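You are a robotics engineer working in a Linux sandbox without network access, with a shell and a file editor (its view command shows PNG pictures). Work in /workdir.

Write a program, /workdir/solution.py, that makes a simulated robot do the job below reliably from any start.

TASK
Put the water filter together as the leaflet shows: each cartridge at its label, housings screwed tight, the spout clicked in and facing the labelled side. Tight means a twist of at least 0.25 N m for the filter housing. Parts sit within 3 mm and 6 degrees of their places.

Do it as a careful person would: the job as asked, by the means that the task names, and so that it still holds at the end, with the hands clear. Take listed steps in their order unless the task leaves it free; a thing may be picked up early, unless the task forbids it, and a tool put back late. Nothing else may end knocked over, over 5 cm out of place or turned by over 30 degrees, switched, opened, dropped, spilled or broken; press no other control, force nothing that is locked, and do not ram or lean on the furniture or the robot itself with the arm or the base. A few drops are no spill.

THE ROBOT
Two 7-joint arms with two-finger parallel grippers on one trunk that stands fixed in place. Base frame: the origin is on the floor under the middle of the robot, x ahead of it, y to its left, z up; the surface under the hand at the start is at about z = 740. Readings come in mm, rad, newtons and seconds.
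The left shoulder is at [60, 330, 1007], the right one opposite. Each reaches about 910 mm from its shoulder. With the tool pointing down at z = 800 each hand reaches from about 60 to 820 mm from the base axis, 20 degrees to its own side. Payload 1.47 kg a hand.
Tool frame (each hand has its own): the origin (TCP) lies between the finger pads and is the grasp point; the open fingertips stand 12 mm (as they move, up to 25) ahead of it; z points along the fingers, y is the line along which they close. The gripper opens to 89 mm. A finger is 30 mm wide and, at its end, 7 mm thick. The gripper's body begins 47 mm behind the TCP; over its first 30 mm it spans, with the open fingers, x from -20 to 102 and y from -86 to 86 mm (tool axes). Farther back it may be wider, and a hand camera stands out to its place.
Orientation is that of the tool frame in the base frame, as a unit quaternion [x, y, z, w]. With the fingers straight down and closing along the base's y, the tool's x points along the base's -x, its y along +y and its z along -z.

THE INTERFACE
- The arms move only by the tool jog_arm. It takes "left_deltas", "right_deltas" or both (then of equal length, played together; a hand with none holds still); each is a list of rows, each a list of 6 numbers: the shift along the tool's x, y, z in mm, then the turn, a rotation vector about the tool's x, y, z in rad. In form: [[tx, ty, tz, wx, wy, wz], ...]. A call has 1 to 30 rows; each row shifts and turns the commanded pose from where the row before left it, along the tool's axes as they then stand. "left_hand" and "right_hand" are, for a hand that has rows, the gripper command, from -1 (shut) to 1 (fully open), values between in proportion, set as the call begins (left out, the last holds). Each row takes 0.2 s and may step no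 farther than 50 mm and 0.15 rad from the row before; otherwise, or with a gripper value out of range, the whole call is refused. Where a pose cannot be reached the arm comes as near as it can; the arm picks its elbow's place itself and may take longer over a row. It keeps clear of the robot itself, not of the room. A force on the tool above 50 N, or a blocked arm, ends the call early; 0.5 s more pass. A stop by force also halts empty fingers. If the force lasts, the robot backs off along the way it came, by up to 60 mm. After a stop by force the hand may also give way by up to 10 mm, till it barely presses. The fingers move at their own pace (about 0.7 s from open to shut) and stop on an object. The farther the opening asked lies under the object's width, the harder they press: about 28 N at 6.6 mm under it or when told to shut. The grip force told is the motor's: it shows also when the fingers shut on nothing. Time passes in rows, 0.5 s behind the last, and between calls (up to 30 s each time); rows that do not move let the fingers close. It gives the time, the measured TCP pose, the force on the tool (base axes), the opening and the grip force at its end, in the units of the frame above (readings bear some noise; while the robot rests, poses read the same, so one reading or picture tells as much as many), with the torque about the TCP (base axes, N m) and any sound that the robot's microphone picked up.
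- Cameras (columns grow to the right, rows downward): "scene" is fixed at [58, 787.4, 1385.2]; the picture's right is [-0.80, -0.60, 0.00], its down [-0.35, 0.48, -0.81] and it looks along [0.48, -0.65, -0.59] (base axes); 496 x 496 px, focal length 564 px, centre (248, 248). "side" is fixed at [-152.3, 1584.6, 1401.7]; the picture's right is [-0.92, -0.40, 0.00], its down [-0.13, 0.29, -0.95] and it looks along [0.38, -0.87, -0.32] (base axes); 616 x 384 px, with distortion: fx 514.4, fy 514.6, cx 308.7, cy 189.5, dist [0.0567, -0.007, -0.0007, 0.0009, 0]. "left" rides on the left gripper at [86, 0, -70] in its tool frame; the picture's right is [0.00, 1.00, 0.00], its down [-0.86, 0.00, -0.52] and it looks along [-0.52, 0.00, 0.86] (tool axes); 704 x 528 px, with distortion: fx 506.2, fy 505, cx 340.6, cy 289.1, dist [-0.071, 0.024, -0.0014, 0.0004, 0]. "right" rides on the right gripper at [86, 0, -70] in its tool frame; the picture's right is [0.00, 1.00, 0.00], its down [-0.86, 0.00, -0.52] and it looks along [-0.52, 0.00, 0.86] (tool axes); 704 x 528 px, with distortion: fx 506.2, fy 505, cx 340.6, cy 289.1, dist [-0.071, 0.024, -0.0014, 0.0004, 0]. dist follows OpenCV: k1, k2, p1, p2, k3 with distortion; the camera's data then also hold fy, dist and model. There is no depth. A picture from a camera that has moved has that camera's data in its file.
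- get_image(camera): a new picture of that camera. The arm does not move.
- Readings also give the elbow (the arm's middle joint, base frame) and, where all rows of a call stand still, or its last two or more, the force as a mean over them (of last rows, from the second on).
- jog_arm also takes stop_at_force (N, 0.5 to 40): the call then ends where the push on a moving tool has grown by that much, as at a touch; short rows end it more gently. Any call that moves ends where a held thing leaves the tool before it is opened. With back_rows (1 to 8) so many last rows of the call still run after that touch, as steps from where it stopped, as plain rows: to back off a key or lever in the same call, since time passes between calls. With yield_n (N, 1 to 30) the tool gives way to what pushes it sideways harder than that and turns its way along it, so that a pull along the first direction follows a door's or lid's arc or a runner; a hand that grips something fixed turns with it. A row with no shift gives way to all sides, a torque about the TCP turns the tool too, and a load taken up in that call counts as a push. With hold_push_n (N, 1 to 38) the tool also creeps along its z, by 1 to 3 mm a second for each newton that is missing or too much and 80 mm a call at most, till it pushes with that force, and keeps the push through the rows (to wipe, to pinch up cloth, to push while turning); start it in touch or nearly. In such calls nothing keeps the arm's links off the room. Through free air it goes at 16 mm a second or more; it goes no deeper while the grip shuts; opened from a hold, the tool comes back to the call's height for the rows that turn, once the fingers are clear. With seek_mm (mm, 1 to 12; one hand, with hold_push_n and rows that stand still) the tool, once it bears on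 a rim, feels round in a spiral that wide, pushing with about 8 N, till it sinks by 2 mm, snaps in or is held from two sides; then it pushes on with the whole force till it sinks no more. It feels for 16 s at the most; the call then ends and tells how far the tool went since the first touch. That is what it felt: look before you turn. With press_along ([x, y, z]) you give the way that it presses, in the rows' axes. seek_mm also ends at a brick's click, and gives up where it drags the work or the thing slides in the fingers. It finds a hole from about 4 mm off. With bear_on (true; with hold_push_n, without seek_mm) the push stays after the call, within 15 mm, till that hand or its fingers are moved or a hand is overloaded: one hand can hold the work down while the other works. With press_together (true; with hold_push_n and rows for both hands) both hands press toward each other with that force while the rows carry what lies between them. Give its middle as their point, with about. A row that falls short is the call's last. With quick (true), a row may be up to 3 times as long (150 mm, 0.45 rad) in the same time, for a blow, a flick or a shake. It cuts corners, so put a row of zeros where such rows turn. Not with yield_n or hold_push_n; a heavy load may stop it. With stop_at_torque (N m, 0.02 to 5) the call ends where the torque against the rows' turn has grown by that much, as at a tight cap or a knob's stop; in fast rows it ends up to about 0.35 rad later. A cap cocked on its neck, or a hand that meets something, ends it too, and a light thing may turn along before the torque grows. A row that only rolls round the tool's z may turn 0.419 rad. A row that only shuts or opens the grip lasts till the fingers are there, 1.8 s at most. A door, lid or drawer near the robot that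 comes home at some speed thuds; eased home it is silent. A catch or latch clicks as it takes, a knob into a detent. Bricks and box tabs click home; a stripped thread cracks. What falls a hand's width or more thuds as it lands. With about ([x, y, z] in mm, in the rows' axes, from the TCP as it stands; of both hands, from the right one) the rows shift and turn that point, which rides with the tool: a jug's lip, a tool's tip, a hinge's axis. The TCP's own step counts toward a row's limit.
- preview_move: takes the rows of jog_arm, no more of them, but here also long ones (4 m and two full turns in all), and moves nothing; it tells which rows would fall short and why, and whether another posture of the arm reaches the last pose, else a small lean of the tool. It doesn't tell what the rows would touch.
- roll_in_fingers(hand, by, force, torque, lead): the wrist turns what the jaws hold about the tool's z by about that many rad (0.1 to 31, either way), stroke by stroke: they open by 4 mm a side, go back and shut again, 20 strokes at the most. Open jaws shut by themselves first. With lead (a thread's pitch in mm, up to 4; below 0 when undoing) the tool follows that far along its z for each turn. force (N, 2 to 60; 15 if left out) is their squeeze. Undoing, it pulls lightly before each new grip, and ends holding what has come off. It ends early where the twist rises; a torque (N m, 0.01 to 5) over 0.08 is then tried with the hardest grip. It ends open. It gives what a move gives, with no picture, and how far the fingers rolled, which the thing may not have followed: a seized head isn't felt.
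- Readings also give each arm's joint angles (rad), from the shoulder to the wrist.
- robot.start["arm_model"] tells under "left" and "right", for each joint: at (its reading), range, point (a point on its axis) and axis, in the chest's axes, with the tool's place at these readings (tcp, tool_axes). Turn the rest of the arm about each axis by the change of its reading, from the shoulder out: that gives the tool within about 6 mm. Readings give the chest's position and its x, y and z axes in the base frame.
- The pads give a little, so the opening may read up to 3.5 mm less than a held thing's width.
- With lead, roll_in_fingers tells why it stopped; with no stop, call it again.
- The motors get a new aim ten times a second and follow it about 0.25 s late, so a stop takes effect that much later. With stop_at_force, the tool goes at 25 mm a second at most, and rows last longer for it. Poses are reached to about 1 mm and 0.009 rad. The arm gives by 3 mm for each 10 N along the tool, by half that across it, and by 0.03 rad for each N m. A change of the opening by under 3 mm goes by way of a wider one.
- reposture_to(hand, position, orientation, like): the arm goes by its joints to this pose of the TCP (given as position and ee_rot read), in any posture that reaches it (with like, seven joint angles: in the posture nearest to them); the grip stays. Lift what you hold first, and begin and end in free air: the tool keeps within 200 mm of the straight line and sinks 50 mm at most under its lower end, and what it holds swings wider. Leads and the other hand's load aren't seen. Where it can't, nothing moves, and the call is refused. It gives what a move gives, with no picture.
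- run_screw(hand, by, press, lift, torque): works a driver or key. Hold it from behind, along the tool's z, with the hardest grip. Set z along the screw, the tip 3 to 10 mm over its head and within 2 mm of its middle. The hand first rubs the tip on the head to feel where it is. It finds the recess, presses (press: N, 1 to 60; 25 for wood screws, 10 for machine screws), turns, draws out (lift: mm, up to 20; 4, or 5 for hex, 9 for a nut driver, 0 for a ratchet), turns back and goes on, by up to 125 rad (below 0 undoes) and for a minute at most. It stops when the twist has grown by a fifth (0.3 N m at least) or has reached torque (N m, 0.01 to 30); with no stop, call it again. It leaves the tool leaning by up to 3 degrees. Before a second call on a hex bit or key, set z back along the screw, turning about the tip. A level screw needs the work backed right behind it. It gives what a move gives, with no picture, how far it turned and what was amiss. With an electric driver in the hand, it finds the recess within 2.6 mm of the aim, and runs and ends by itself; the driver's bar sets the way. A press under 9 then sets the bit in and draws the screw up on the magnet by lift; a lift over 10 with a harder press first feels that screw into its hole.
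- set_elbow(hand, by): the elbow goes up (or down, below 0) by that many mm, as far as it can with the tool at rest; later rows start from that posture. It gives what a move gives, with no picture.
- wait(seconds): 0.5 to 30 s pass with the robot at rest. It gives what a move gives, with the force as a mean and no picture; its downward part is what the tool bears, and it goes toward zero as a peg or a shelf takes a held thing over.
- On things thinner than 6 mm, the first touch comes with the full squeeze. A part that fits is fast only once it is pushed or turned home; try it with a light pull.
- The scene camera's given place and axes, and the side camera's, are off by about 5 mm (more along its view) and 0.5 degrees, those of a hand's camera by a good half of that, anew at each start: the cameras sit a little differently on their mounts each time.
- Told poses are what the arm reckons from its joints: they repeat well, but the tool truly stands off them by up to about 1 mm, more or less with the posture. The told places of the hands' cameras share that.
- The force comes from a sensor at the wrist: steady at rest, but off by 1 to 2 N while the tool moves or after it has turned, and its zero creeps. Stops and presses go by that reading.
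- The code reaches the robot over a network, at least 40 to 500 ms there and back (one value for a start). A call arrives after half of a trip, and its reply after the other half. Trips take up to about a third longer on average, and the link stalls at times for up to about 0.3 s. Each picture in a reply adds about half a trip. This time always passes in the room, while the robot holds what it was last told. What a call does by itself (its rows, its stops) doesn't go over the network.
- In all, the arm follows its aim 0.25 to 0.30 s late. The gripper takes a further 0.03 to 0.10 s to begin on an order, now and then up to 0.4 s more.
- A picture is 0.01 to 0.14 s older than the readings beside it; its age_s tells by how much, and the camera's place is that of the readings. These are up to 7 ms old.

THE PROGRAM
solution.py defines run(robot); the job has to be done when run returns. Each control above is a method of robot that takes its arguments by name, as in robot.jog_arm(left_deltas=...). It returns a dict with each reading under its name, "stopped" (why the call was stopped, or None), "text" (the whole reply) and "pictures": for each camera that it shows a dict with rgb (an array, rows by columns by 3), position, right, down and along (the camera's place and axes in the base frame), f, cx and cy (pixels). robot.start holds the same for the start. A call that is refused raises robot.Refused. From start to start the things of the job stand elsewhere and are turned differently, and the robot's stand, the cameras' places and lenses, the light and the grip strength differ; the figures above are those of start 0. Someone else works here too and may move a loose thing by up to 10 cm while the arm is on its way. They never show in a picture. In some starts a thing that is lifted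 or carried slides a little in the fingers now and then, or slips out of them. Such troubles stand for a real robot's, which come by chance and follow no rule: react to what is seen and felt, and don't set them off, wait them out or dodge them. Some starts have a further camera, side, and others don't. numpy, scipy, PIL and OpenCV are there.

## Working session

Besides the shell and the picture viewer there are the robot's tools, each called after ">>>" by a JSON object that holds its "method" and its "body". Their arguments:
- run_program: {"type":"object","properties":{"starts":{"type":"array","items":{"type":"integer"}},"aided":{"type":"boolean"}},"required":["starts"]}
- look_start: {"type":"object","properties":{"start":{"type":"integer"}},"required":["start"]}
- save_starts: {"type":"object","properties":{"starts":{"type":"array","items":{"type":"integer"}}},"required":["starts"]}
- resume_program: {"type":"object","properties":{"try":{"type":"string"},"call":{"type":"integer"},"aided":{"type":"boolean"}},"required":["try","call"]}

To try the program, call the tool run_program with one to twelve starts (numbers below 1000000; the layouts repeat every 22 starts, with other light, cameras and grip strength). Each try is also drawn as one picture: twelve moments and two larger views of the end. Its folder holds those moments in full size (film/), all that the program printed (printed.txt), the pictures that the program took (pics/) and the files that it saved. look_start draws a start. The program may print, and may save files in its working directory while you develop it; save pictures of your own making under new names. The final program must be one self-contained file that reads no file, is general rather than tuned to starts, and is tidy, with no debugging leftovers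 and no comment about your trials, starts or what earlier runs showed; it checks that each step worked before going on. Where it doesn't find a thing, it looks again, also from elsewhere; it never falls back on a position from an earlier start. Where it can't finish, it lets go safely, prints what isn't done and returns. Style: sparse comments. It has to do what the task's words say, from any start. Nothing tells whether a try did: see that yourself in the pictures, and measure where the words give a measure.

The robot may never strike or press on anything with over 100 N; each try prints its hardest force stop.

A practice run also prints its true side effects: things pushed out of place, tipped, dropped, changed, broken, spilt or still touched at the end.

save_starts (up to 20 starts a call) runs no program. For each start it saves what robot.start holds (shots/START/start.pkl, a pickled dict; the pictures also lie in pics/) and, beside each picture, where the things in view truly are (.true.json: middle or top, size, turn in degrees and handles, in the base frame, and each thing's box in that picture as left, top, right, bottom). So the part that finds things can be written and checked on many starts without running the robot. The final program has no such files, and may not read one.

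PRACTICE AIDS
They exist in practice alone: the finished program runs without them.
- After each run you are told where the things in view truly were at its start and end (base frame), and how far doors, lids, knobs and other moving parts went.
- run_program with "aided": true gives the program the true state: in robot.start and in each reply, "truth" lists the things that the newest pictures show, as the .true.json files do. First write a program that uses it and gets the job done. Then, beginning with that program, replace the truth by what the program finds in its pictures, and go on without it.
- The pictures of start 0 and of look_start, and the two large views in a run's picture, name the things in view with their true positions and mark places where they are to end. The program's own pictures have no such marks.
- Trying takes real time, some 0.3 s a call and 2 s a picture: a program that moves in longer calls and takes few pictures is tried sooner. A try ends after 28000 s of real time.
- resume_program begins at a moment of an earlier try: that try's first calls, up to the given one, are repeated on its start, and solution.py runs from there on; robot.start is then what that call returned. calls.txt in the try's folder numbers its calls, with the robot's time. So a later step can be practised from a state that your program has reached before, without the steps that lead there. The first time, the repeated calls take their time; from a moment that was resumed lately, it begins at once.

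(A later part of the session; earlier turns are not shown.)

```bash
cd /workdir; ls; wc -l src/*; cat mk
```

```text
bench.py
bench2.py
cal0.py
dev.py
dry.py
e1.py
e2.py
e3.py
e4.py
e5.py
e6.py
e7.py
e8.py
ed.py
findtest.py
kin.py
lg
lib0.py
meas.py
mk
montage.py
pics
py
rec.py
runs
shots
solution.py
src
start0
tmp
truth.py
z_debug.py
z_over.py
   64 src/a_base.py
  117 src/b_shapes.py
  250 src/c_vision.py
  163 src/d_kinds.py
  262 src/e_arm.py
  134 src/f_scene.py
  160 src/g_plan.py
  381 src/h_job.py
 1531 total
#!/bin/bash
cd /workdir
if [ "$1" = final ]; then cat src/[a-h]_*.py > solution.py; else cat src/[a-h]_*.py z_debug.py $1 > solution.py; fi
python3 -c "import ast;ast.parse(open('solution.py').read())" && python3 solution.py
```

```bash
cd /workdir; cat src/a_base.py src/b_shapes.py src/d_kinds.py
```

```text
"""Assembles the water filter: seals, cartridges, bungs, housings, spout. Lengths are in mm."""
from collections import namedtuple
from dataclasses import dataclass, replace
from functools import cache, cached_property
from itertools import cycle, product

import cv2
import numpy as np
from numpy.linalg import inv, norm
from scipy.ndimage import gaussian_filter1d, maximum_filter1d
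from scipy.spatial.distance import cdist
from scipy.spatial.transform import Rotation

X, Y, Z = np.eye(3)
DEG = np.pi / 180
HANDS = ("left", "right")


class Setback(Exception):
    """A step did not work out and may be tried again."""


def unit(v):
    return v / np.maximum(norm(v, axis=-1, keepdims=True), 1e-9)


def cross(a, b):
    return np.array([a[1] * b[2] - a[2] * b[1], a[2] * b[0] - a[0] * b[2], a[0] * b[1] - a[1] * b[0]])


def shift(v):
    pose = np.eye(4)
    pose[:3, 3] = v
    return pose


def turn(rotvec, about=np.zeros(3)):
    pose = np.eye(4)
    pose[:3, :3] = Rotation.from_rotvec(rotvec).as_matrix()
    pose[:3, 3] = about - pose[:3, :3] @ about
    return pose


def apply(pose, points):
    return np.asarray(points) @ pose[:3, :3].T + pose[:3, 3]


def rotvec_of(pose):
    return Rotation.from_matrix(pose[:3, :3]).as_rotvec()


def heading(v):
    return np.arctan2(v[1], v[0])


def lattice(*axes):
    return np.stack(np.meshgrid(*axes, indexing="ij"), -1).reshape(-1, len(axes)).astype(float)


def ring(count):
    angle = np.linspace(0, 2 * np.pi, count, endpoint=False)
    return np.c_[np.cos(angle), np.sin(angle), 0 * angle]


# ---------------------------------------------------------------- shapes


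class Shape:
    """A rigid thing, made of pieces in its own frame (origin under its foot, z up).

    drums and sleeves (see-through) are (x, radius, low, high), rims are (x, radius, height),
    tubes are (centre line, radius), and a slab is (half length, half width, height).
    """

    def __init__(self, drums=(), sleeves=(), rims=(), tubes=(), slab=None):
        self.drums, self.sleeves, self.rims = list(drums), list(sleeves), list(rims)
        self.tubes, self.slab = list(tubes), slab

    def joined(self, other, x, z):
        def moved(pieces):
            return [(p[0] + x, p[1], *np.add(p[2:], z)) for p in pieces]

        tubes = [(line + (x, 0, z), r) for line, r in other.tubes]
        return Shape(self.drums + moved(other.drums), self.sleeves + moved(other.sleeves),
                     self.rims + moved(other.rims), self.tubes + tubes, self.slab)

    def outline(self, eye, spacing):
        """Points and tangents of the edges that show from eye."""
        points, tangents = [], []

        def add_line(a, b):
            count = max(2, int(norm(b - a) / spacing))
            points.append(a + np.outer(np.arange(0.5, count) / count, b - a))
            tangents.append(np.tile(unit(b - a), (count, 1)))

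        rims = list(self.rims)
        for x, r, low, high in self.drums + self.sleeves:
            towards = (eye - x * X) * (1, 1, 0)
            cos = r / max(norm(towards), 1e-6)
            for side in (1, -1) if cos < 0.9 else ():
                edge = x * X + r * unit(cos * towards + side * np.sqrt(1 - cos**2) * np.cross(Z, towards))
                add_line(edge + low * Z, edge + high * Z)
        for x, r, low, high in self.drums:
            rims += [(x, r, low), (x, r, high)]
        for x, r, z in rims:
            spokes = ring(max(10, int(2 * np.pi * r / spacing)))
            points.append(spokes * r + (x, 0, z))
            tangents.append(np.cross(Z, spokes))
        for line, r in self.tubes:
            along = unit(np.gradient(line, axis=0))[::int(spacing)]
            line = line[::int(spacing)]
            across = r * unit(np.cross(along, line - eye))
            points += [line + across, line - across]
            tangents += [along, along]
        if self.slab:
            corners = np.array([(1, 1, 1), (-1, 1, 1), (-1, -1, 1), (1, -1, 1)]) * self.slab - 0.7 * Z
            for i in range(4):
                add_line(corners[i - 1], corners[i])
        points, tangents = np.vstack(points), np.vstack(tangents)
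        shown = ~self.hides(points, eye)
        return points[shown], tangents[shown]

    def hides(self, points, eye, grow=-0.2):
        hidden = np.zeros(len(points), bool)
        ray = eye - points + 1e-6
        for x, r, low, high in self.drums:
            start = points[:, :2] - (x, 0)
            ends = (np.array([[low - grow], [high + grow]]) - points[:, 2]) / ray[:, 2]
            first, last = ends.min(0).clip(0, 1), ends.max(0).clip(0, 1)
            t = (-(start * ray[:, :2]).sum(1) / (ray[:, :2] ** 2).sum(1)).clip(first, last)
            hidden |= (last > first) & (norm(start + t[:, None] * ray[:, :2], axis=1) < r + grow)
        return hidden

    def distance(self, points):
        """Signed distance of points from the surface; all that lies under a tube counts as taken."""
        def outside(excess):
            return norm(excess.clip(0), axis=1) + excess.max(1).clip(None, 0)

        found = [outside(np.c_[norm(points[:, :2] - (x, 0), axis=1) - r,
                               np.maximum(low - points[:, 2], points[:, 2] - high)])
                 for x, r, low, high in self.drums + self.sleeves]
        found += [norm((points[:, None] - line[::10]).clip((-np.inf, -np.inf, 0)), axis=2).min(1) - r
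                  for line, r in self.tubes]
        if self.slab:
            found.append(outside(np.c_[abs(points[:, :2]), points[:, 2]] - self.slab))
        return np.min(found, 0)

    @cached_property
    def pieces(self):
        """Surface points, in groups that are each about convex."""
        turned = [np.vstack([ring(16) * r + (x, 0, z) for z in np.linspace(low, high, 2 + int((high - low) / 25))])
                  for x, r, low, high in self.drums + self.sleeves]
        if self.slab:
            turned.append(lattice(np.linspace(-1, 1, 13), np.linspace(-1, 1, 5), [1]) * self.slab)
        return turned + [np.vstack([line[i:i + 11:10] + r * d for d in (X, -X, Y, -Y, Z, -Z)])
                         for line, r in self.tubes for i in range(0, len(line), 10)]

    @cached_property
    def skin(self):
        return np.vstack(self.pieces)


def spout_line():
    bend = np.linspace(0, np.pi, 118)
    return np.vstack([np.outer(np.arange(58, 158), Z),
                      np.c_[37.5 * (1 - np.cos(bend)), 0 * bend, 158 + 37.5 * np.sin(bend)],
                      np.outer(np.arange(157, 146, -1), Z) + 75 * X])


BOSSES, SOCKET = (-110, -25, 60), 125
BOARD = Shape(slab=(430, 160, 8))
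BASE = Shape(drums=[(x, *drum) for x in BOSSES for drum in ((25, 32, 36), (24, 36, 50), (8, 50, 65))]
             + [(SOCKET, 11.8, 32, 55.7)], rims=[(x, r, 69) for x in BOSSES for r in (4, 5.9)], slab=(154.6, 47.8, 30.5))
SEAL = Shape(tubes=[(27 * ring(170) + 2 * Z, 2)])
CARTRIDGE = Shape(drums=[(0, 20.55, 0.3, 104.7)], rims=[(0, 9.4, 0), (0, 9.4, 105)])
BUNG = Shape(drums=[(0, 7.7, 1, 12), (0, 16.9, 12, 16), (0, 6.9, 16, 29.2)], rims=[(0, 6.2, 30)])
HOUSING = Shape(drums=[(0, 29.2, 0, 18), (0, 29.1, 121, 141)], sleeves=[(0, 28.3, 18, 121)])
HOUSING_CLOSE_UP = Shape(HOUSING.drums, HOUSING.sleeves, rims=[(0, 25.8, 0), (0, 29.1, 137), (0, 24, 144)])
SPOUT = Shape(drums=[(0, 5.5, 0, 22), (0, 10, 22, 50), (75, 6.5, 134, 146)], tubes=[(spout_line(), 5.5)])


# ---------------------------------------------------------------- parts


@dataclass
class Hold:
    """A grip on a point of a part: so far behind the fingertips, across this width, asking for this opening."""
    point: tuple
    bite: float
    width: float
    asked: float = 0

    @property
    def opening(self):
        return self.width + 18


@dataclass(eq=False)
class Kind:
    name: str
    shape: Shape
    middle: float
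    core: list  # points that show its tint
    tint: callable
    rests: list  # ways to rest on the floor, upright first
    holds: list
    side_holds: list = ()
    seat: float = 0  # height of its foot over the base's foot when it is put in
    entry: float = 0  # height over the seat at which it is still free
    slack: float = 3.5  # height over the seat from which it may be let go
    sway: tuple = (0.5, 1, 0)  # degrees by which it may turn in the fingers
    yaws: range = range(0, 360, 5)
    proof: float = 0.42  # share of its outline that must be seen


def rest(middle, tilt, height):
    return shift(height * Z) @ turn(tilt * DEG * Y) @ shift(-middle * Z)


def is_dark(red, blue, light):
    return (light < -0.75) & (red > -0.11) & (red < 0.3)


def is_pale(red, blue, light):
    return (red > -0.08) & (red < 0.25) & (red - blue > -0.04) & (light > -1)


def is_glassy(red, blue, light):
    return (blue - red > 0) | (red < -0.08)


def is_orange(red, blue, light):
    return (red > 0.22) & (red - blue > 0.45)


def is_dark_spot(red, blue, light, size=51):
    return (light < -0.85) & (light < cv2.morphologyEx(light, cv2.MORPH_CLOSE, np.ones((size, size))) - 0.45)


def is_by_dark_line(red, blue, light):
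    return cv2.dilate(is_dark_spot(red, blue, light, 25).astype(np.uint8), np.ones((5, 5))) > 0


def cartridge(name, tint):
    return Kind(name + " cartridge", CARTRIDGE, 52.5, lattice((-9, 9), (-9, 9), (15, 50, 85)), tint,
                rests=[UPRIGHT, rest(52.5, 90, 20.7)], yaws=range(0, 180, 6), seat=50, entry=30,
                holds=[Hold((0, 0, 79), 24, 41.5), Hold((0, 0, 92), 15, 41.5)],
                side_holds=[Hold((0, 0, 76), 10, 41.5)])


UPRIGHT = np.eye(4)
SEALS = Kind("seal", SEAL, 2, 27 * ring(12) + 2 * Z, is_by_dark_line,
             rests=[shift(8 * Z), UPRIGHT], seat=32, entry=22, slack=9, sway=(2, 3, 0), proof=0.55,
             holds=[Hold((0, 0, 2), 4.5, 58, 54), Hold((0, 0, 2), 1.5, 58, 54)])
SEDIMENT = cartridge("sediment", is_pale)
CARBON = cartridge("carbon", is_dark)
MINERAL = cartridge("mineral", is_orange)
BUNGS = Kind("bung", BUNG, 14, np.vstack([10 * ring(4) + 14 * Z, 22 * Z]), lambda red, blue, light: blue - red > 0.35,
             rests=[UPRIGHT, rest(14, 60, 15.5), rest(14, 127, 15)], yaws=range(0, 360, 20),
             seat=143, entry=24, holds=[Hold((0, 0, 23), 4.5, 13.9)], side_holds=[Hold((0, 0, 14), 4.5, 33.5)])
HOUSINGS = Kind("housing", HOUSING, 70, np.outer((35, 55, 75, 95), Z), is_glassy,
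                rests=[UPRIGHT, rest(70, 90, 29.3)], yaws=range(0, 180, 5), seat=45.5, entry=138,
                holds=[Hold((0, 0, 122), 22, 58.8), Hold((0, 0, 132), 12, 58.8)],
                side_holds=[Hold((0, 0, 100), 17, 57)])
SPOUTS = Kind("spout", SPOUT, 100, [(75, 0, 139)], is_dark_spot, rests=[shift((-75, 0, 3))], proof=0.33,
              seat=34, entry=32, sway=(1, 1, 0.4), holds=[Hold((46, 0, 182), 24, 10.5)])
BASES = Kind("base", BASE, 35, [(x, -48, 16) for x in BOSSES], lambda *colour: 3 * is_orange(*colour),
             rests=[UPRIGHT], yaws=range(-150, -29, 2), holds=[])


@dataclass(eq=False)
class Thing:
    shape: Shape
    pose: np.ndarray
    kind: Kind = None
    ends_told: bool = False

    @property
    def foot(self):
        return self.pose[:3, 3]

    @property
    def axis(self):
        return self.pose[:3, 2]

    @property
    def middle(self):
        return apply(self.pose, self.kind.middle * Z)

    @property
    def skin(self):
        return apply(self.pose, self.shape.skin)

    @property
    def upright(self):
        return self.axis[2] > 0.9

    @property
    def spins(self):
        """Whether it is the same however it is turned about the vertical."""
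        return abs(self.axis[2]) > 0.99 and self.kind not in (SPOUTS, BASES)

    @property
    def yaw(self):
        if self.kind is SEALS and not self.spins:
            return heading(self.axis)
        return heading(self.pose[:3, 1]) - np.pi / 2

    def play(self, across, up):
        """The ways in which a resting thing may differ from where it is taken to be."""
        sway = {SEALS: (3, 3, 0), SPOUTS: (1.5, 1.5, 5), BASES: (0, 0, across / 5)}.get(
            self.kind, (0, 0, 0) if self.spins else (0, 3, 5))
        return freedom((across, across, up), sway, turn(self.yaw * Z))

    def plays(self, across, up):
        return [self.play(wider * across, up) for wider in (1, 3)]

    def next_rest(self):
        """The way of resting that is one step nearer to upright."""
        now = np.argmin([abs(way[2, 2] - self.axis[2]) for way in self.kind.rests])
        return self.kind.rests[max(now - 1, 0)]

    def tinted(self, views, others):
        """Whether it shows its colour; a housing has that of whatever is behind it."""
        seen = []
        for view in views if self.kind not in (HOUSINGS, BASES, SPOUTS) else ():
            core = apply(self.pose, self.kind.core)
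            at = view.index(view.project(core[view.unhidden(core, others)]))
            seen += list(self.kind.tint(*cv2.split(view.colour))[at][view.open[at] > 0])
        return not seen or np.mean(seen) > 0.35

    def flipped(self):
        """The same thing, lying with its ends swapped."""
        pose = turn((self.yaw + np.pi) * Z) @ min(self.kind.rests, key=lambda way: abs(way[2, 2] + self.axis[2]))
        return replace(self, pose=shift(self.middle - apply(pose, self.kind.middle * Z)) @ pose)

    def distance(self, points):
        return self.shape.distance(apply(inv(self.pose), points))

    def overlaps(self, other):
        return norm(self.middle - other.middle) < 25 or min(self.distance(other.skin).min(),
                                                            other.distance(self.skin).min()) < -6
```

```bash
cd /workdir; cat src/e_arm.py
```

```text
# ---------------------------------------------------------------- arms

DOWN = np.diag([-1.0, 1, -1, 1])
MOUNT = shift((86, 0, -70)) @ turn((-0.426, -0.426, 1.5291))
UPPER_ARM, FOREARM, FULL_REACH = 297.7, 351.2, 640
ROLL_LIMIT = 2.75
Posture = namedtuple("Posture", "wrist elbow roll bend")


def tool_pose(at, yaw, lean=0.0):
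    """Fingers down, turned by yaw; a positive lean lowers the camera's side."""
    return shift(at) @ turn(yaw * Z) @ turn(-lean * Y) @ DOWN


def at_height(pose, height):
    return shift((height - pose[2, 3]) * Z) @ pose


def jaw_points(opening):
    return np.vstack([finger_points(opening), finger_points(opening) * (1, -1, 1)])


@cache
def body_points(opening):
    """Points on the hand behind its fingers, with some room to spare, in the tool frame."""
    knuckles = max(62, 48 + opening / 2)
    return np.vstack([lattice((-25, 0, 25), np.linspace(-knuckles, knuckles, 7), (-44, -80)),
                      lattice((62, 85, 108), (-30, 0, 30), [-42]),
                      lattice((50, 85, 122), (-30, 0, 30), (-75, -110)),
                      lattice([-85], (-28, 28), (-95, -150))]
                     + [ring(10) * (46, 58, 0) - back * Z for back in range(75, 300, 36)])


class Arm:
    def __init__(self, robot, name, scene):
        self.robot, self.name, self.scene = robot, name, scene
        self.side = 1 if name == "left" else -1
        self.shoulder = np.array([60, 330 * self.side, 1007.0])
        self.mount, self.white = MOUNT, None
        self.biases = [np.zeros(3)]
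        self.reading, self.model = robot.start, robot.start["arm_model"][name]
        self.aim = self.pose

    @property
    def pose(self):
        position = self.reading[self.name + "_position"] + np.median(self.biases, 0)
        return shift(position) @ turn(Rotation.from_quat(self.reading[self.name + "_ee_rot"]).as_rotvec())

    @property
    def opening(self):
        return self.reading[self.name + "_opening"]

    @property
    def angles(self):
        return np.array(self.reading[self.name + "_joint angles"])

    def look(self):
        picture = self.robot.get_image(camera=self.name)["pictures"][self.name]
        tool = camera_pose(picture) @ inv(MOUNT)
        self.biases.append(tool[:3, 3] - self.reading[self.name + "_position"])
        return View(picture, tool @ self.mount, tool, self.opening, self.white)

    def calibrate(self, views):
        """Finds how the camera sits from the open fingers in its views, and gives the views anew."""
        close = [View(view.picture, MOUNT, np.eye(4)) for view in views]
        error, share = fit(Fingers(), np.eye(4), close, freedom((4, 4, 7), (0.5, 0.5, 0.5), MOUNT), MOUNT[:3, 3])
        if share > 0.4:
            self.mount = inv(error) @ MOUNT
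        self.white = np.median([view.white for view in views], 0)
        return [View(view.picture, view.tool @ self.mount, view.tool, OPEN, self.white) for view in views]

    def posture(self, pose):
        """How the arm stands for a tool pose, with its elbow up."""
        along = pose[:3, 2]
        neck = pose[:3, 3] - 247 * along - self.shoulder
        hinge = unit(cross(Z, pose[:3, 3] - 120 * along - self.shoulder))
        for _ in range(3):
            outward = unit(cross(along, hinge))
            wrist = neck - 76 * outward
            span = norm(wrist)
            rise = np.arcsin(wrist[2] / span) + np.arccos(
                np.clip((UPPER_ARM**2 + span**2 - FOREARM**2) / (2 * UPPER_ARM * span), -1, 1))
            elbow = UPPER_ARM * (np.cos(rise) * unit(wrist * (1, 1, 0)) + np.sin(rise) * Z)
            across = unit(cross(Z, wrist))
            hinge = cross(unit(wrist - elbow + 0.226 * cross(across, wrist - elbow)), along)
            hinge *= np.sign(unit(hinge) @ across + 0.35)
        roll = np.arctan2(cross(pose[:3, 0], outward) @ along, pose[:3, 0] @ outward)
        return Posture(wrist + self.shoulder, elbow + self.shoulder, roll, norm(hinge))

    def strain(self, pose):
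        """Near 0 for an easy pose, more toward the arm's limits, and infinite beyond them."""
        wrist, _, roll, bend = self.posture(pose)
        span, near = norm(wrist - self.shoulder), norm((wrist - self.shoulder)[:2])
        if span > FULL_REACH or near < 150 or wrist[0] < 150 or abs(roll) > ROLL_LIMIT:
            return np.inf
        excess = (span - 610) / 15, (240 - near) / 30, (abs(roll) - 2.3) * 3, (0.5 - bend) * 8
        return sum(max(0, e) for e in excess) + 0.05 * abs(roll)

    def within_reach(self, pose):
        """The pose, moved toward or away from the shoulder as far as the arm needs it."""
        for _ in range(30):
            wrist = self.posture(pose).wrist - self.shoulder
            if norm(wrist) < FULL_REACH and norm(wrist[:2]) > 150:
                break
            pose = shift(unit(wrist * (1, 1, 0)) * (-8 if norm(wrist[:2]) > 150 else 8)) @ pose
        return pose

    def sweep(self, start, end, step=45):
        """Poses that lead straight from start to end, turning the way that the wrist allows."""
        swing = np.cross(start[:3, 2], end[:3, 2])
        swing = unit(swing) * np.arctan2(norm(swing), start[:3, 2] @ end[:3, 2])
        twist = rotvec_of(inv(turn(swing) @ start) @ end)[2]
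        way = end[:3, 3] - start[:3, 3]

        def between(twist, parts):
            return [shift(t * way) @ turn(t * swing, start[:3, 3]) @ start @ turn(t * twist * Z) for t in parts]

        def winding(twist):
            return abs(np.unwrap([self.posture(pose).roll for pose in between(twist, np.linspace(0, 1, 7))])).max()

        if abs(twist) + norm(swing) > 0.15 or norm(way[:2]) > 40:
            twist = min((twist, twist - np.copysign(2 * np.pi, twist), twist + np.copysign(2 * np.pi, twist)),
                        key=lambda t: max(winding(t), 3.0))
        pace = max(norm(way) / step, np.hypot(twist, norm(swing)) / 0.14)
        strides = np.r_[0.4, np.ones(int(pace + 0.2)), 0.4] if pace > 1 else np.ones(1)
        return between(twist, np.cumsum(strides) / strides.sum())

    def rows(self, start, poses):
        steps = [inv(a) @ b for a, b in zip([start] + poses, poses)]
        return [np.r_[step[:3, 3], rotvec_of(step)].tolist() for step in steps]

    def path(self, waypoints, step=45):
        return [pose for a, b in zip([self.aim] + waypoints, waypoints) for pose in self.sweep(a, b, step)]

    def can_follow(self, waypoints):
        """Whether the joints get along the waypoints calmly, and the arm stays clear of the robot."""
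        path, angles = self.path(waypoints), self.angles
        low, high = np.transpose(self.model["range"])
        for pose in path:
            before, angles = angles, self.follow(angles, pose)
            if abs(angles - before).max() > 0.5 or min((angles - low).min(), (high - angles).min()) < 0.05:
                return False
        picked = [path[i] for i in np.unique(np.linspace(0, len(path) - 1, 30).astype(int))]
        try:
            return "short" not in self.robot.preview_move(**{self.name + "_deltas": self.rows(self.aim, picked)})["text"]
        except self.robot.Refused:
            return False

    def chain(self, angles):
        """The tool's pose, its Jacobian (in metres) and the elbow at these joint angles."""
        model, pose, axes, points = self.model, shift(self.robot.start["chest position"]), [], []
        for change, axis, point in zip(angles - model["at"], np.array(model["axis"]), np.array(model["point"])):
            axes.append(pose[:3, :3] @ axis)
            points.append(apply(pose, point))
            pose = pose @ turn(change * axis, point)
        tool = pose @ shift(model["tcp"]) @ turn(rotvec_of(np.transpose(model["tool_axes"])))
        return tool, np.c_[np.cross(axes, tool[:3, 3] - points) / 1000, axes].T, points[3]

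    def follow(self, angles, pose):
        """The joint angles at a pose nearby, reached with the least motion as the arm does it."""
        for _ in range(3):
            tool, jacobian, _ = self.chain(angles)
            error = np.r_[(pose - tool)[:3, 3] / 1000, rotvec_of(pose @ inv(tool))]
            angles = angles + 0.8 * jacobian.T @ np.linalg.solve(jacobian @ jacobian.T + 1e-4 * np.eye(6), error)
        return angles

    def awkwardness(self, angles, path):
        """0 if all along the path the elbow stays up and off the wall, and the joints off their stops."""
        worst = 0
        for pose in path:
            angles = self.follow(angles, pose)
            elbow = self.chain(angles)[2]
            astray = max(norm(elbow - self.posture(pose).elbow) / 20 - 7, *(10 * abs(angles[::2]) - (24, 12, 24, 27)))
            worst = max(worst, 2 * (self.scene.wall + 85 - elbow[1]), min(astray, 20))
        return worst

    def place_elbow(self, path):
        """Swings the elbow, with the tool at rest, to where it suits the path ahead."""
        options = [(self.awkwardness(self.angles, path) - 2, [])]
        for way in np.outer((1, -1), np.linalg.svd(self.chain(self.angles)[1])[2][-1]) if options[0][0] > 0 else ():
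            swing = [self.angles]
            while len(swing) < 12:
                idle = np.linalg.svd(self.chain(swing[-1])[1])[2][-1]
                way = idle * np.sign(idle @ way)
                swing.append(self.follow(swing[-1] + 0.5 * way, self.pose))
                before, after = (self.chain(angles)[2][1] - self.scene.wall for angles in swing[-2:])
                if abs(swing[-1]).max() > 3 or after < min(before, 70):
                    break
                options.append((self.awkwardness(swing[-1], [self.pose] + path) + 0.2 * len(swing), swing[1:]))
        awkwardness, swing = min(options, key=lambda option: option[0])
        if awkwardness > 50:
            raise Setback(f"there is no room for the {self.name} elbow")
        for angles in swing:
            self.reading = self.robot.reposture_to(hand=self.name, position=self.reading[self.name + "_position"],
                                                   orientation=self.reading[self.name + "_ee_rot"], like=angles.tolist())
            self.aim = self.pose

    def jog(self, rows, opening=None, **options):
        """Plays rows and tells why they were stopped, if they were."""
        if opening is not None:
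            options[self.name + "_hand"] = float(np.clip(2 * opening / OPEN - 1, -1, 1))
        for first in range(0, len(rows), 30):
            batch = rows[first:first + 30]
            self.reading = self.robot.jog_arm(**{self.name + "_deltas": batch}, **options)
            for row in batch:
                self.aim = self.aim @ shift(row[:3]) @ turn(row[3:])
            error = inv(self.aim) @ self.pose
            if self.reading["stopped"] or norm(error[:3, 3]) > 3 or norm(rotvec_of(error)) > 0.02:
                self.aim = self.pose
            else:
                self.aim = self.aim @ shift(0.3 * error[:3, 3]) @ turn(0.3 * rotvec_of(error))
            if self.reading["stopped"]:
                return self.reading["stopped"]
        return None

    def move(self, *waypoints, opening=None, step=45):
        stopped = self.jog(self.rows(self.aim, self.path(list(waypoints), step)), opening)
        if stopped or norm((self.pose - waypoints[-1])[:3, 3]) > 15:
            raise Setback(f"the {self.name} arm did not get where it was sent ({stopped or 'out of reach'})")

    def cruise(self, *waypoints, opening=None, then=()):
        """A long move through free air, with the elbow placed for it and for the poses that follow."""
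        self.place_elbow(self.path([*waypoints, *then]))
        self.move(*waypoints, opening=opening)

    def feel(self, goal, force=5, step=5):
        """Goes slowly toward goal and tells whether it touched something on the way."""
        return bool(self.jog(self.rows(self.aim, self.path([goal], step)), stop_at_force=force))

    def wriggle(self, depth, about):
        """Goes down while turning to and fro about a point, so that a close fit cannot bind."""
        count = int(depth / 0.8)
        turns = np.copysign(0.06, self.posture(self.aim).roll) * np.minimum(np.arange(count + 1), 22 - np.arange(count + 1))
        self.jog(self.rows(self.aim, [shift(-0.8 * i * Z) @ turn(turns[i] * Z, about) @ self.aim
                                      for i in range(1, count + 1)]), stop_at_force=12)

    def settle(self, goal, point=np.zeros(3)):
        """Goes to goal, and trims until a point that rides with the tool is well placed."""
        self.move(goal, step=15)
        for _ in range(2):
            error = apply(goal, point) - apply(self.pose, point)
            if norm(error[:2]) < 0.8:
                break
            self.move(shift(0.7 * error) @ self.aim)

    def screw(self, angle, torque, pitch):
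        """Turns what stands between the fingers, and tells whether it came to that torque."""
        self.reading = self.robot.roll_in_fingers(hand=self.name, by=angle, force=25, torque=torque, lead=pitch)
        self.aim = self.pose
        return "torque asked for" in (self.reading["stopped"] or "")

    def unwind(self):
        """Turns the wrist away from its stop."""
        self.place_elbow([self.pose])
        excess = self.angles[6] - np.clip(self.angles[6], -2.1, 2.1)
        if excess:
            self.jog([[0, 0, 0, 0, 0, self.side * excess / 6]] * 6)

    def grip(self, opening):
        self.jog([[0.0] * 6], opening)
```

```bash
cd /workdir; cat src/g_plan.py
```

```text
# ---------------------------------------------------------------- planning

HIGH, LIFT, NEAR = 1090, 50, 220
LEANS = np.array([0, 4, -4, 8, -8, 12, -12, 16, -16]) * DEG
SIDE_LEANS = np.array([2, 8, 14, 20, 26, 32, 38, 44, 50]) * DEG


@dataclass
class Plan:
    cost: float
    arm: Arm
    part: Thing
    hold: Hold
    held: np.ndarray  # the part's pose in the tool frame
    take: np.ndarray  # the tool's poses where it grips and where it lets go
    give: np.ndarray = None
    aside: bool = False  # whether it ends on a free spot rather than at a seat

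    @property
    def load(self):
        return apply(self.held, self.part.shape.skin)


def cheapest(plans):
    return min((plan for plan in plans if plan and plan.cost < np.inf), key=lambda plan: plan.cost, default=None)


def spun(pose, about):
    return [turn(yaw * DEG * Z, about) @ pose for yaw in range(0, 360, 15)]


class Planner:
    def __init__(self, scene, arms):
        self.scene, self.arms = scene, arms

    def parking(self, arm):
        return tool_pose((340, max(450 * arm.side, self.scene.wall + 190), HIGH), 55 * DEG * arm.side, -14 * DEG)

    def lifted(self, pose, opening, load=(), part=None, margin=35):
        """The pose, raised until the hand and its load pass over everything but part."""
        points = apply(pose, np.vstack([jaw_points(opening), body_points(opening), np.reshape(load, (-1, 3))]))
        return shift(max(0, (self.scene.ceiling(points, margin, part) + 32 - points[:, 2]).max()) * Z) @ pose

    def route(self, arm, start, goal, *hand):
        """Waypoints that lead up from start, across, and end over goal."""
        start, goal = self.lifted(start, *hand), self.lifted(goal, *hand)
        across = arm.sweep(start, goal)[:-1]
        heights = [self.lifted(pose, *hand, margin=120)[2, 3] for pose in across]
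        heights = [min(max(heights[:i + 1]), max(heights[i:])) for i in range(len(across))]
        across = [arm.within_reach(at_height(pose, height)) for pose, height in zip(across, heights)]
        return [arm.within_reach(self.lifted(pose, *hand)) for pose in (start, *across, goal)]

    def effort(self, arm, pose):
        other = self.parking(self.arms[arm is self.arms[0]])[:2, 3]
        apart = min(norm(apply(pose, back * Z)[:2] - other) for back in (0, -250))
        return arm.strain(pose) if apart > 250 else np.inf

    def rated(self, arm, poses, opening, part=None, load=(), count=3):
        """The few easiest of these tool poses, each after its cost."""
        costs = np.array([self.effort(arm, pose) + 2 * (1 + pose[2, 2]) ** 2 for pose in poses])
        for i in np.flatnonzero(costs < np.inf):
            costs[i] += self.scene.crowding(arm, poses[i], opening, part)
        rated = []
        for i in np.argsort(costs):
            if costs[i] < np.inf and len(rated) < count:
                cost = costs[i] + self.effort(arm, self.lifted(shift(LIFT * Z) @ poses[i], opening, load, part=part))
                rated += [(cost, poses[i])] if cost < np.inf else []
        return sorted(rated, key=lambda entry: entry[0])

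    def workable(self, plan):
        there = self.route(plan.arm, plan.arm.aim, plan.take, plan.hold.opening)
        onward = self.route(plan.arm, shift(LIFT * Z) @ plan.take, plan.give, plan.hold.opening, plan.load, plan.part)
        return plan.arm.can_follow([*there, plan.take, *onward, plan.give])

    def grasps(self, part):
        """Ways to take a part, the cheapest first."""
        kind, plans = part.kind, []
        if part.upright:
            styles = product([part], kind.holds, [0] if part.spins else (0, np.pi), LEANS)
        else:
            ways = [part, part.flipped()] if part.shape is CARTRIDGE else [part]
            styles = [(way, hold, facing, lean if facing else -lean)
                      for way, hold, facing, lean in product(ways, kind.side_holds, (0, np.pi), SIDE_LEANS)]
        for (way, hold, facing, lean), arm in product(styles, self.arms):
            point = apply(way.pose, hold.point)
            take = tool_pose(point, way.yaw + facing, lean) @ shift((hold.bite - fingertip(hold.width)) * Z)
            held, takes = inv(take) @ way.pose, spun(take, point) if part.spins else [take]
            if kind is SEALS and part.spins:  # the fingers must miss the rails that it lies on
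                takes = [take for take in takes if abs(take[:3, 1] @ self.scene.board.pose[:3, 0]) > 0.82]
            extra = 5 * abs(lean) + facing + 2 * kind.holds.index(hold) if part.upright else 0
            plans += [Plan(cost + extra, arm, part, hold, held, take)
                      for cost, take in self.rated(arm, takes, hold.opening, part, apply(held, part.shape.skin))[:1]]
        return sorted(plans, key=lambda plan: plan.cost)

    def delivery(self, grasps, goal):
        """The cheapest of these grasps that also brings its part to goal."""
        best = None
        for plan in grasps:
            if best and best.cost <= plan.cost:
                break
            give = shift(plan.part.kind.slack * Z) @ goal @ inv(plan.held)
            gives = [give] if plan.part.kind is SPOUTS else spun(give, goal[:3, 3])
            for cost, give in self.rated(plan.arm, gives, plan.hold.opening, plan.part, plan.load, 5):
                option = replace(plan, cost=plan.cost + cost, give=give)
                if cheapest([best, option]) is option and (plan.part.upright or self.workable(option)):
                    best = option
        return best

    def relocation(self, part, seat=None, away_from=()):
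        """A plan to set a part down more nearly upright, on a free spot from which it can go on to its seat."""
        was, plans = part.pose, []
        grasps = [plan for plan in self.grasps(part) if part.upright or self.workable(replace(plan, give=plan.take))]
        for spot in self.scene.free_spots(part) if grasps else ():
            handy = seat is None or any(300 < norm((spot - arm.shoulder)[:2]) < 630
                                        and norm((seat[:3, 3] - arm.shoulder)[:2]) < 660 for arm in self.arms)
            if not handy or any(norm((spot - point)[:2]) < NEAR for point in away_from):
                continue
            plan = self.delivery(grasps, shift(spot) @ part.next_rest())
            if plan:
                part.pose = at_height(plan.give @ plan.held, spot[2] + part.next_rest()[2, 3])
                onward = self.grasps(part)
                onward = self.delivery(onward, seat) if part.upright and seat is not None else cheapest(onward)
                part.pose = was
                plans += [replace(plan, cost=plan.cost + onward.cost, aside=True)] if onward else []
            if len(plans) == 3:
                break
        return cheapest(plans)

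    def advance(self, parts, seat):
        """A plan that brings one of these parts to its seat, or else stands it up or hands it over."""
        direct = cheapest(self.delivery(self.grasps(part), seat) for part in parts if part.upright)
        detours = (self.relocation(part, seat) for part in sorted(parts, key=lambda part: part.upright)
                   if part.kind.side_holds)
        return direct or next(filter(None, detours), None)

    def clearing(self, parts, seat):
        """A plan that sets aside a neighbour which keeps these parts from their seat."""
        scene, everything = self.scene, self.scene.loose
        points = [seat[:3, 3]] + [part.middle for part in parts]
        gaps = {thing: min(norm((thing.middle - point)[:2]) for point in points)
                for thing in everything if thing.kind.side_holds and thing not in parts}
        neighbours = sorted((thing for thing in gaps if gaps[thing] < NEAR), key=gaps.get)
        for i, thing in enumerate(neighbours):
            scene.loose = [other for other in everything if other not in neighbours[:i + 1]]
            helps = self.advance(parts, seat)
            scene.loose = everything
            plan = helps and self.relocation(thing, away_from=points)
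            if plan:
                return plan
        return None

    def viewpoint(self, point, bearing):
        """An arm and a pose from which its camera sees a point, from as near to that bearing as can be."""
        for off, distance, lean, arm in product((0, 25, -25, 50, -50, 90, -90), (230, 300, 370), (10, 0, -12), self.arms):
            pose = tool_pose(point, bearing + np.pi + off * DEG, lean * DEG) @ shift(-apply(MOUNT, distance * Z))
            if self.effort(arm, pose) + self.scene.crowding(arm, pose, OPEN) < 4 and self.lifted(pose, OPEN)[2, 3] < pose[2, 3] + 1:
                return arm, pose
        raise Setback("no arm gets a view of that place")
```

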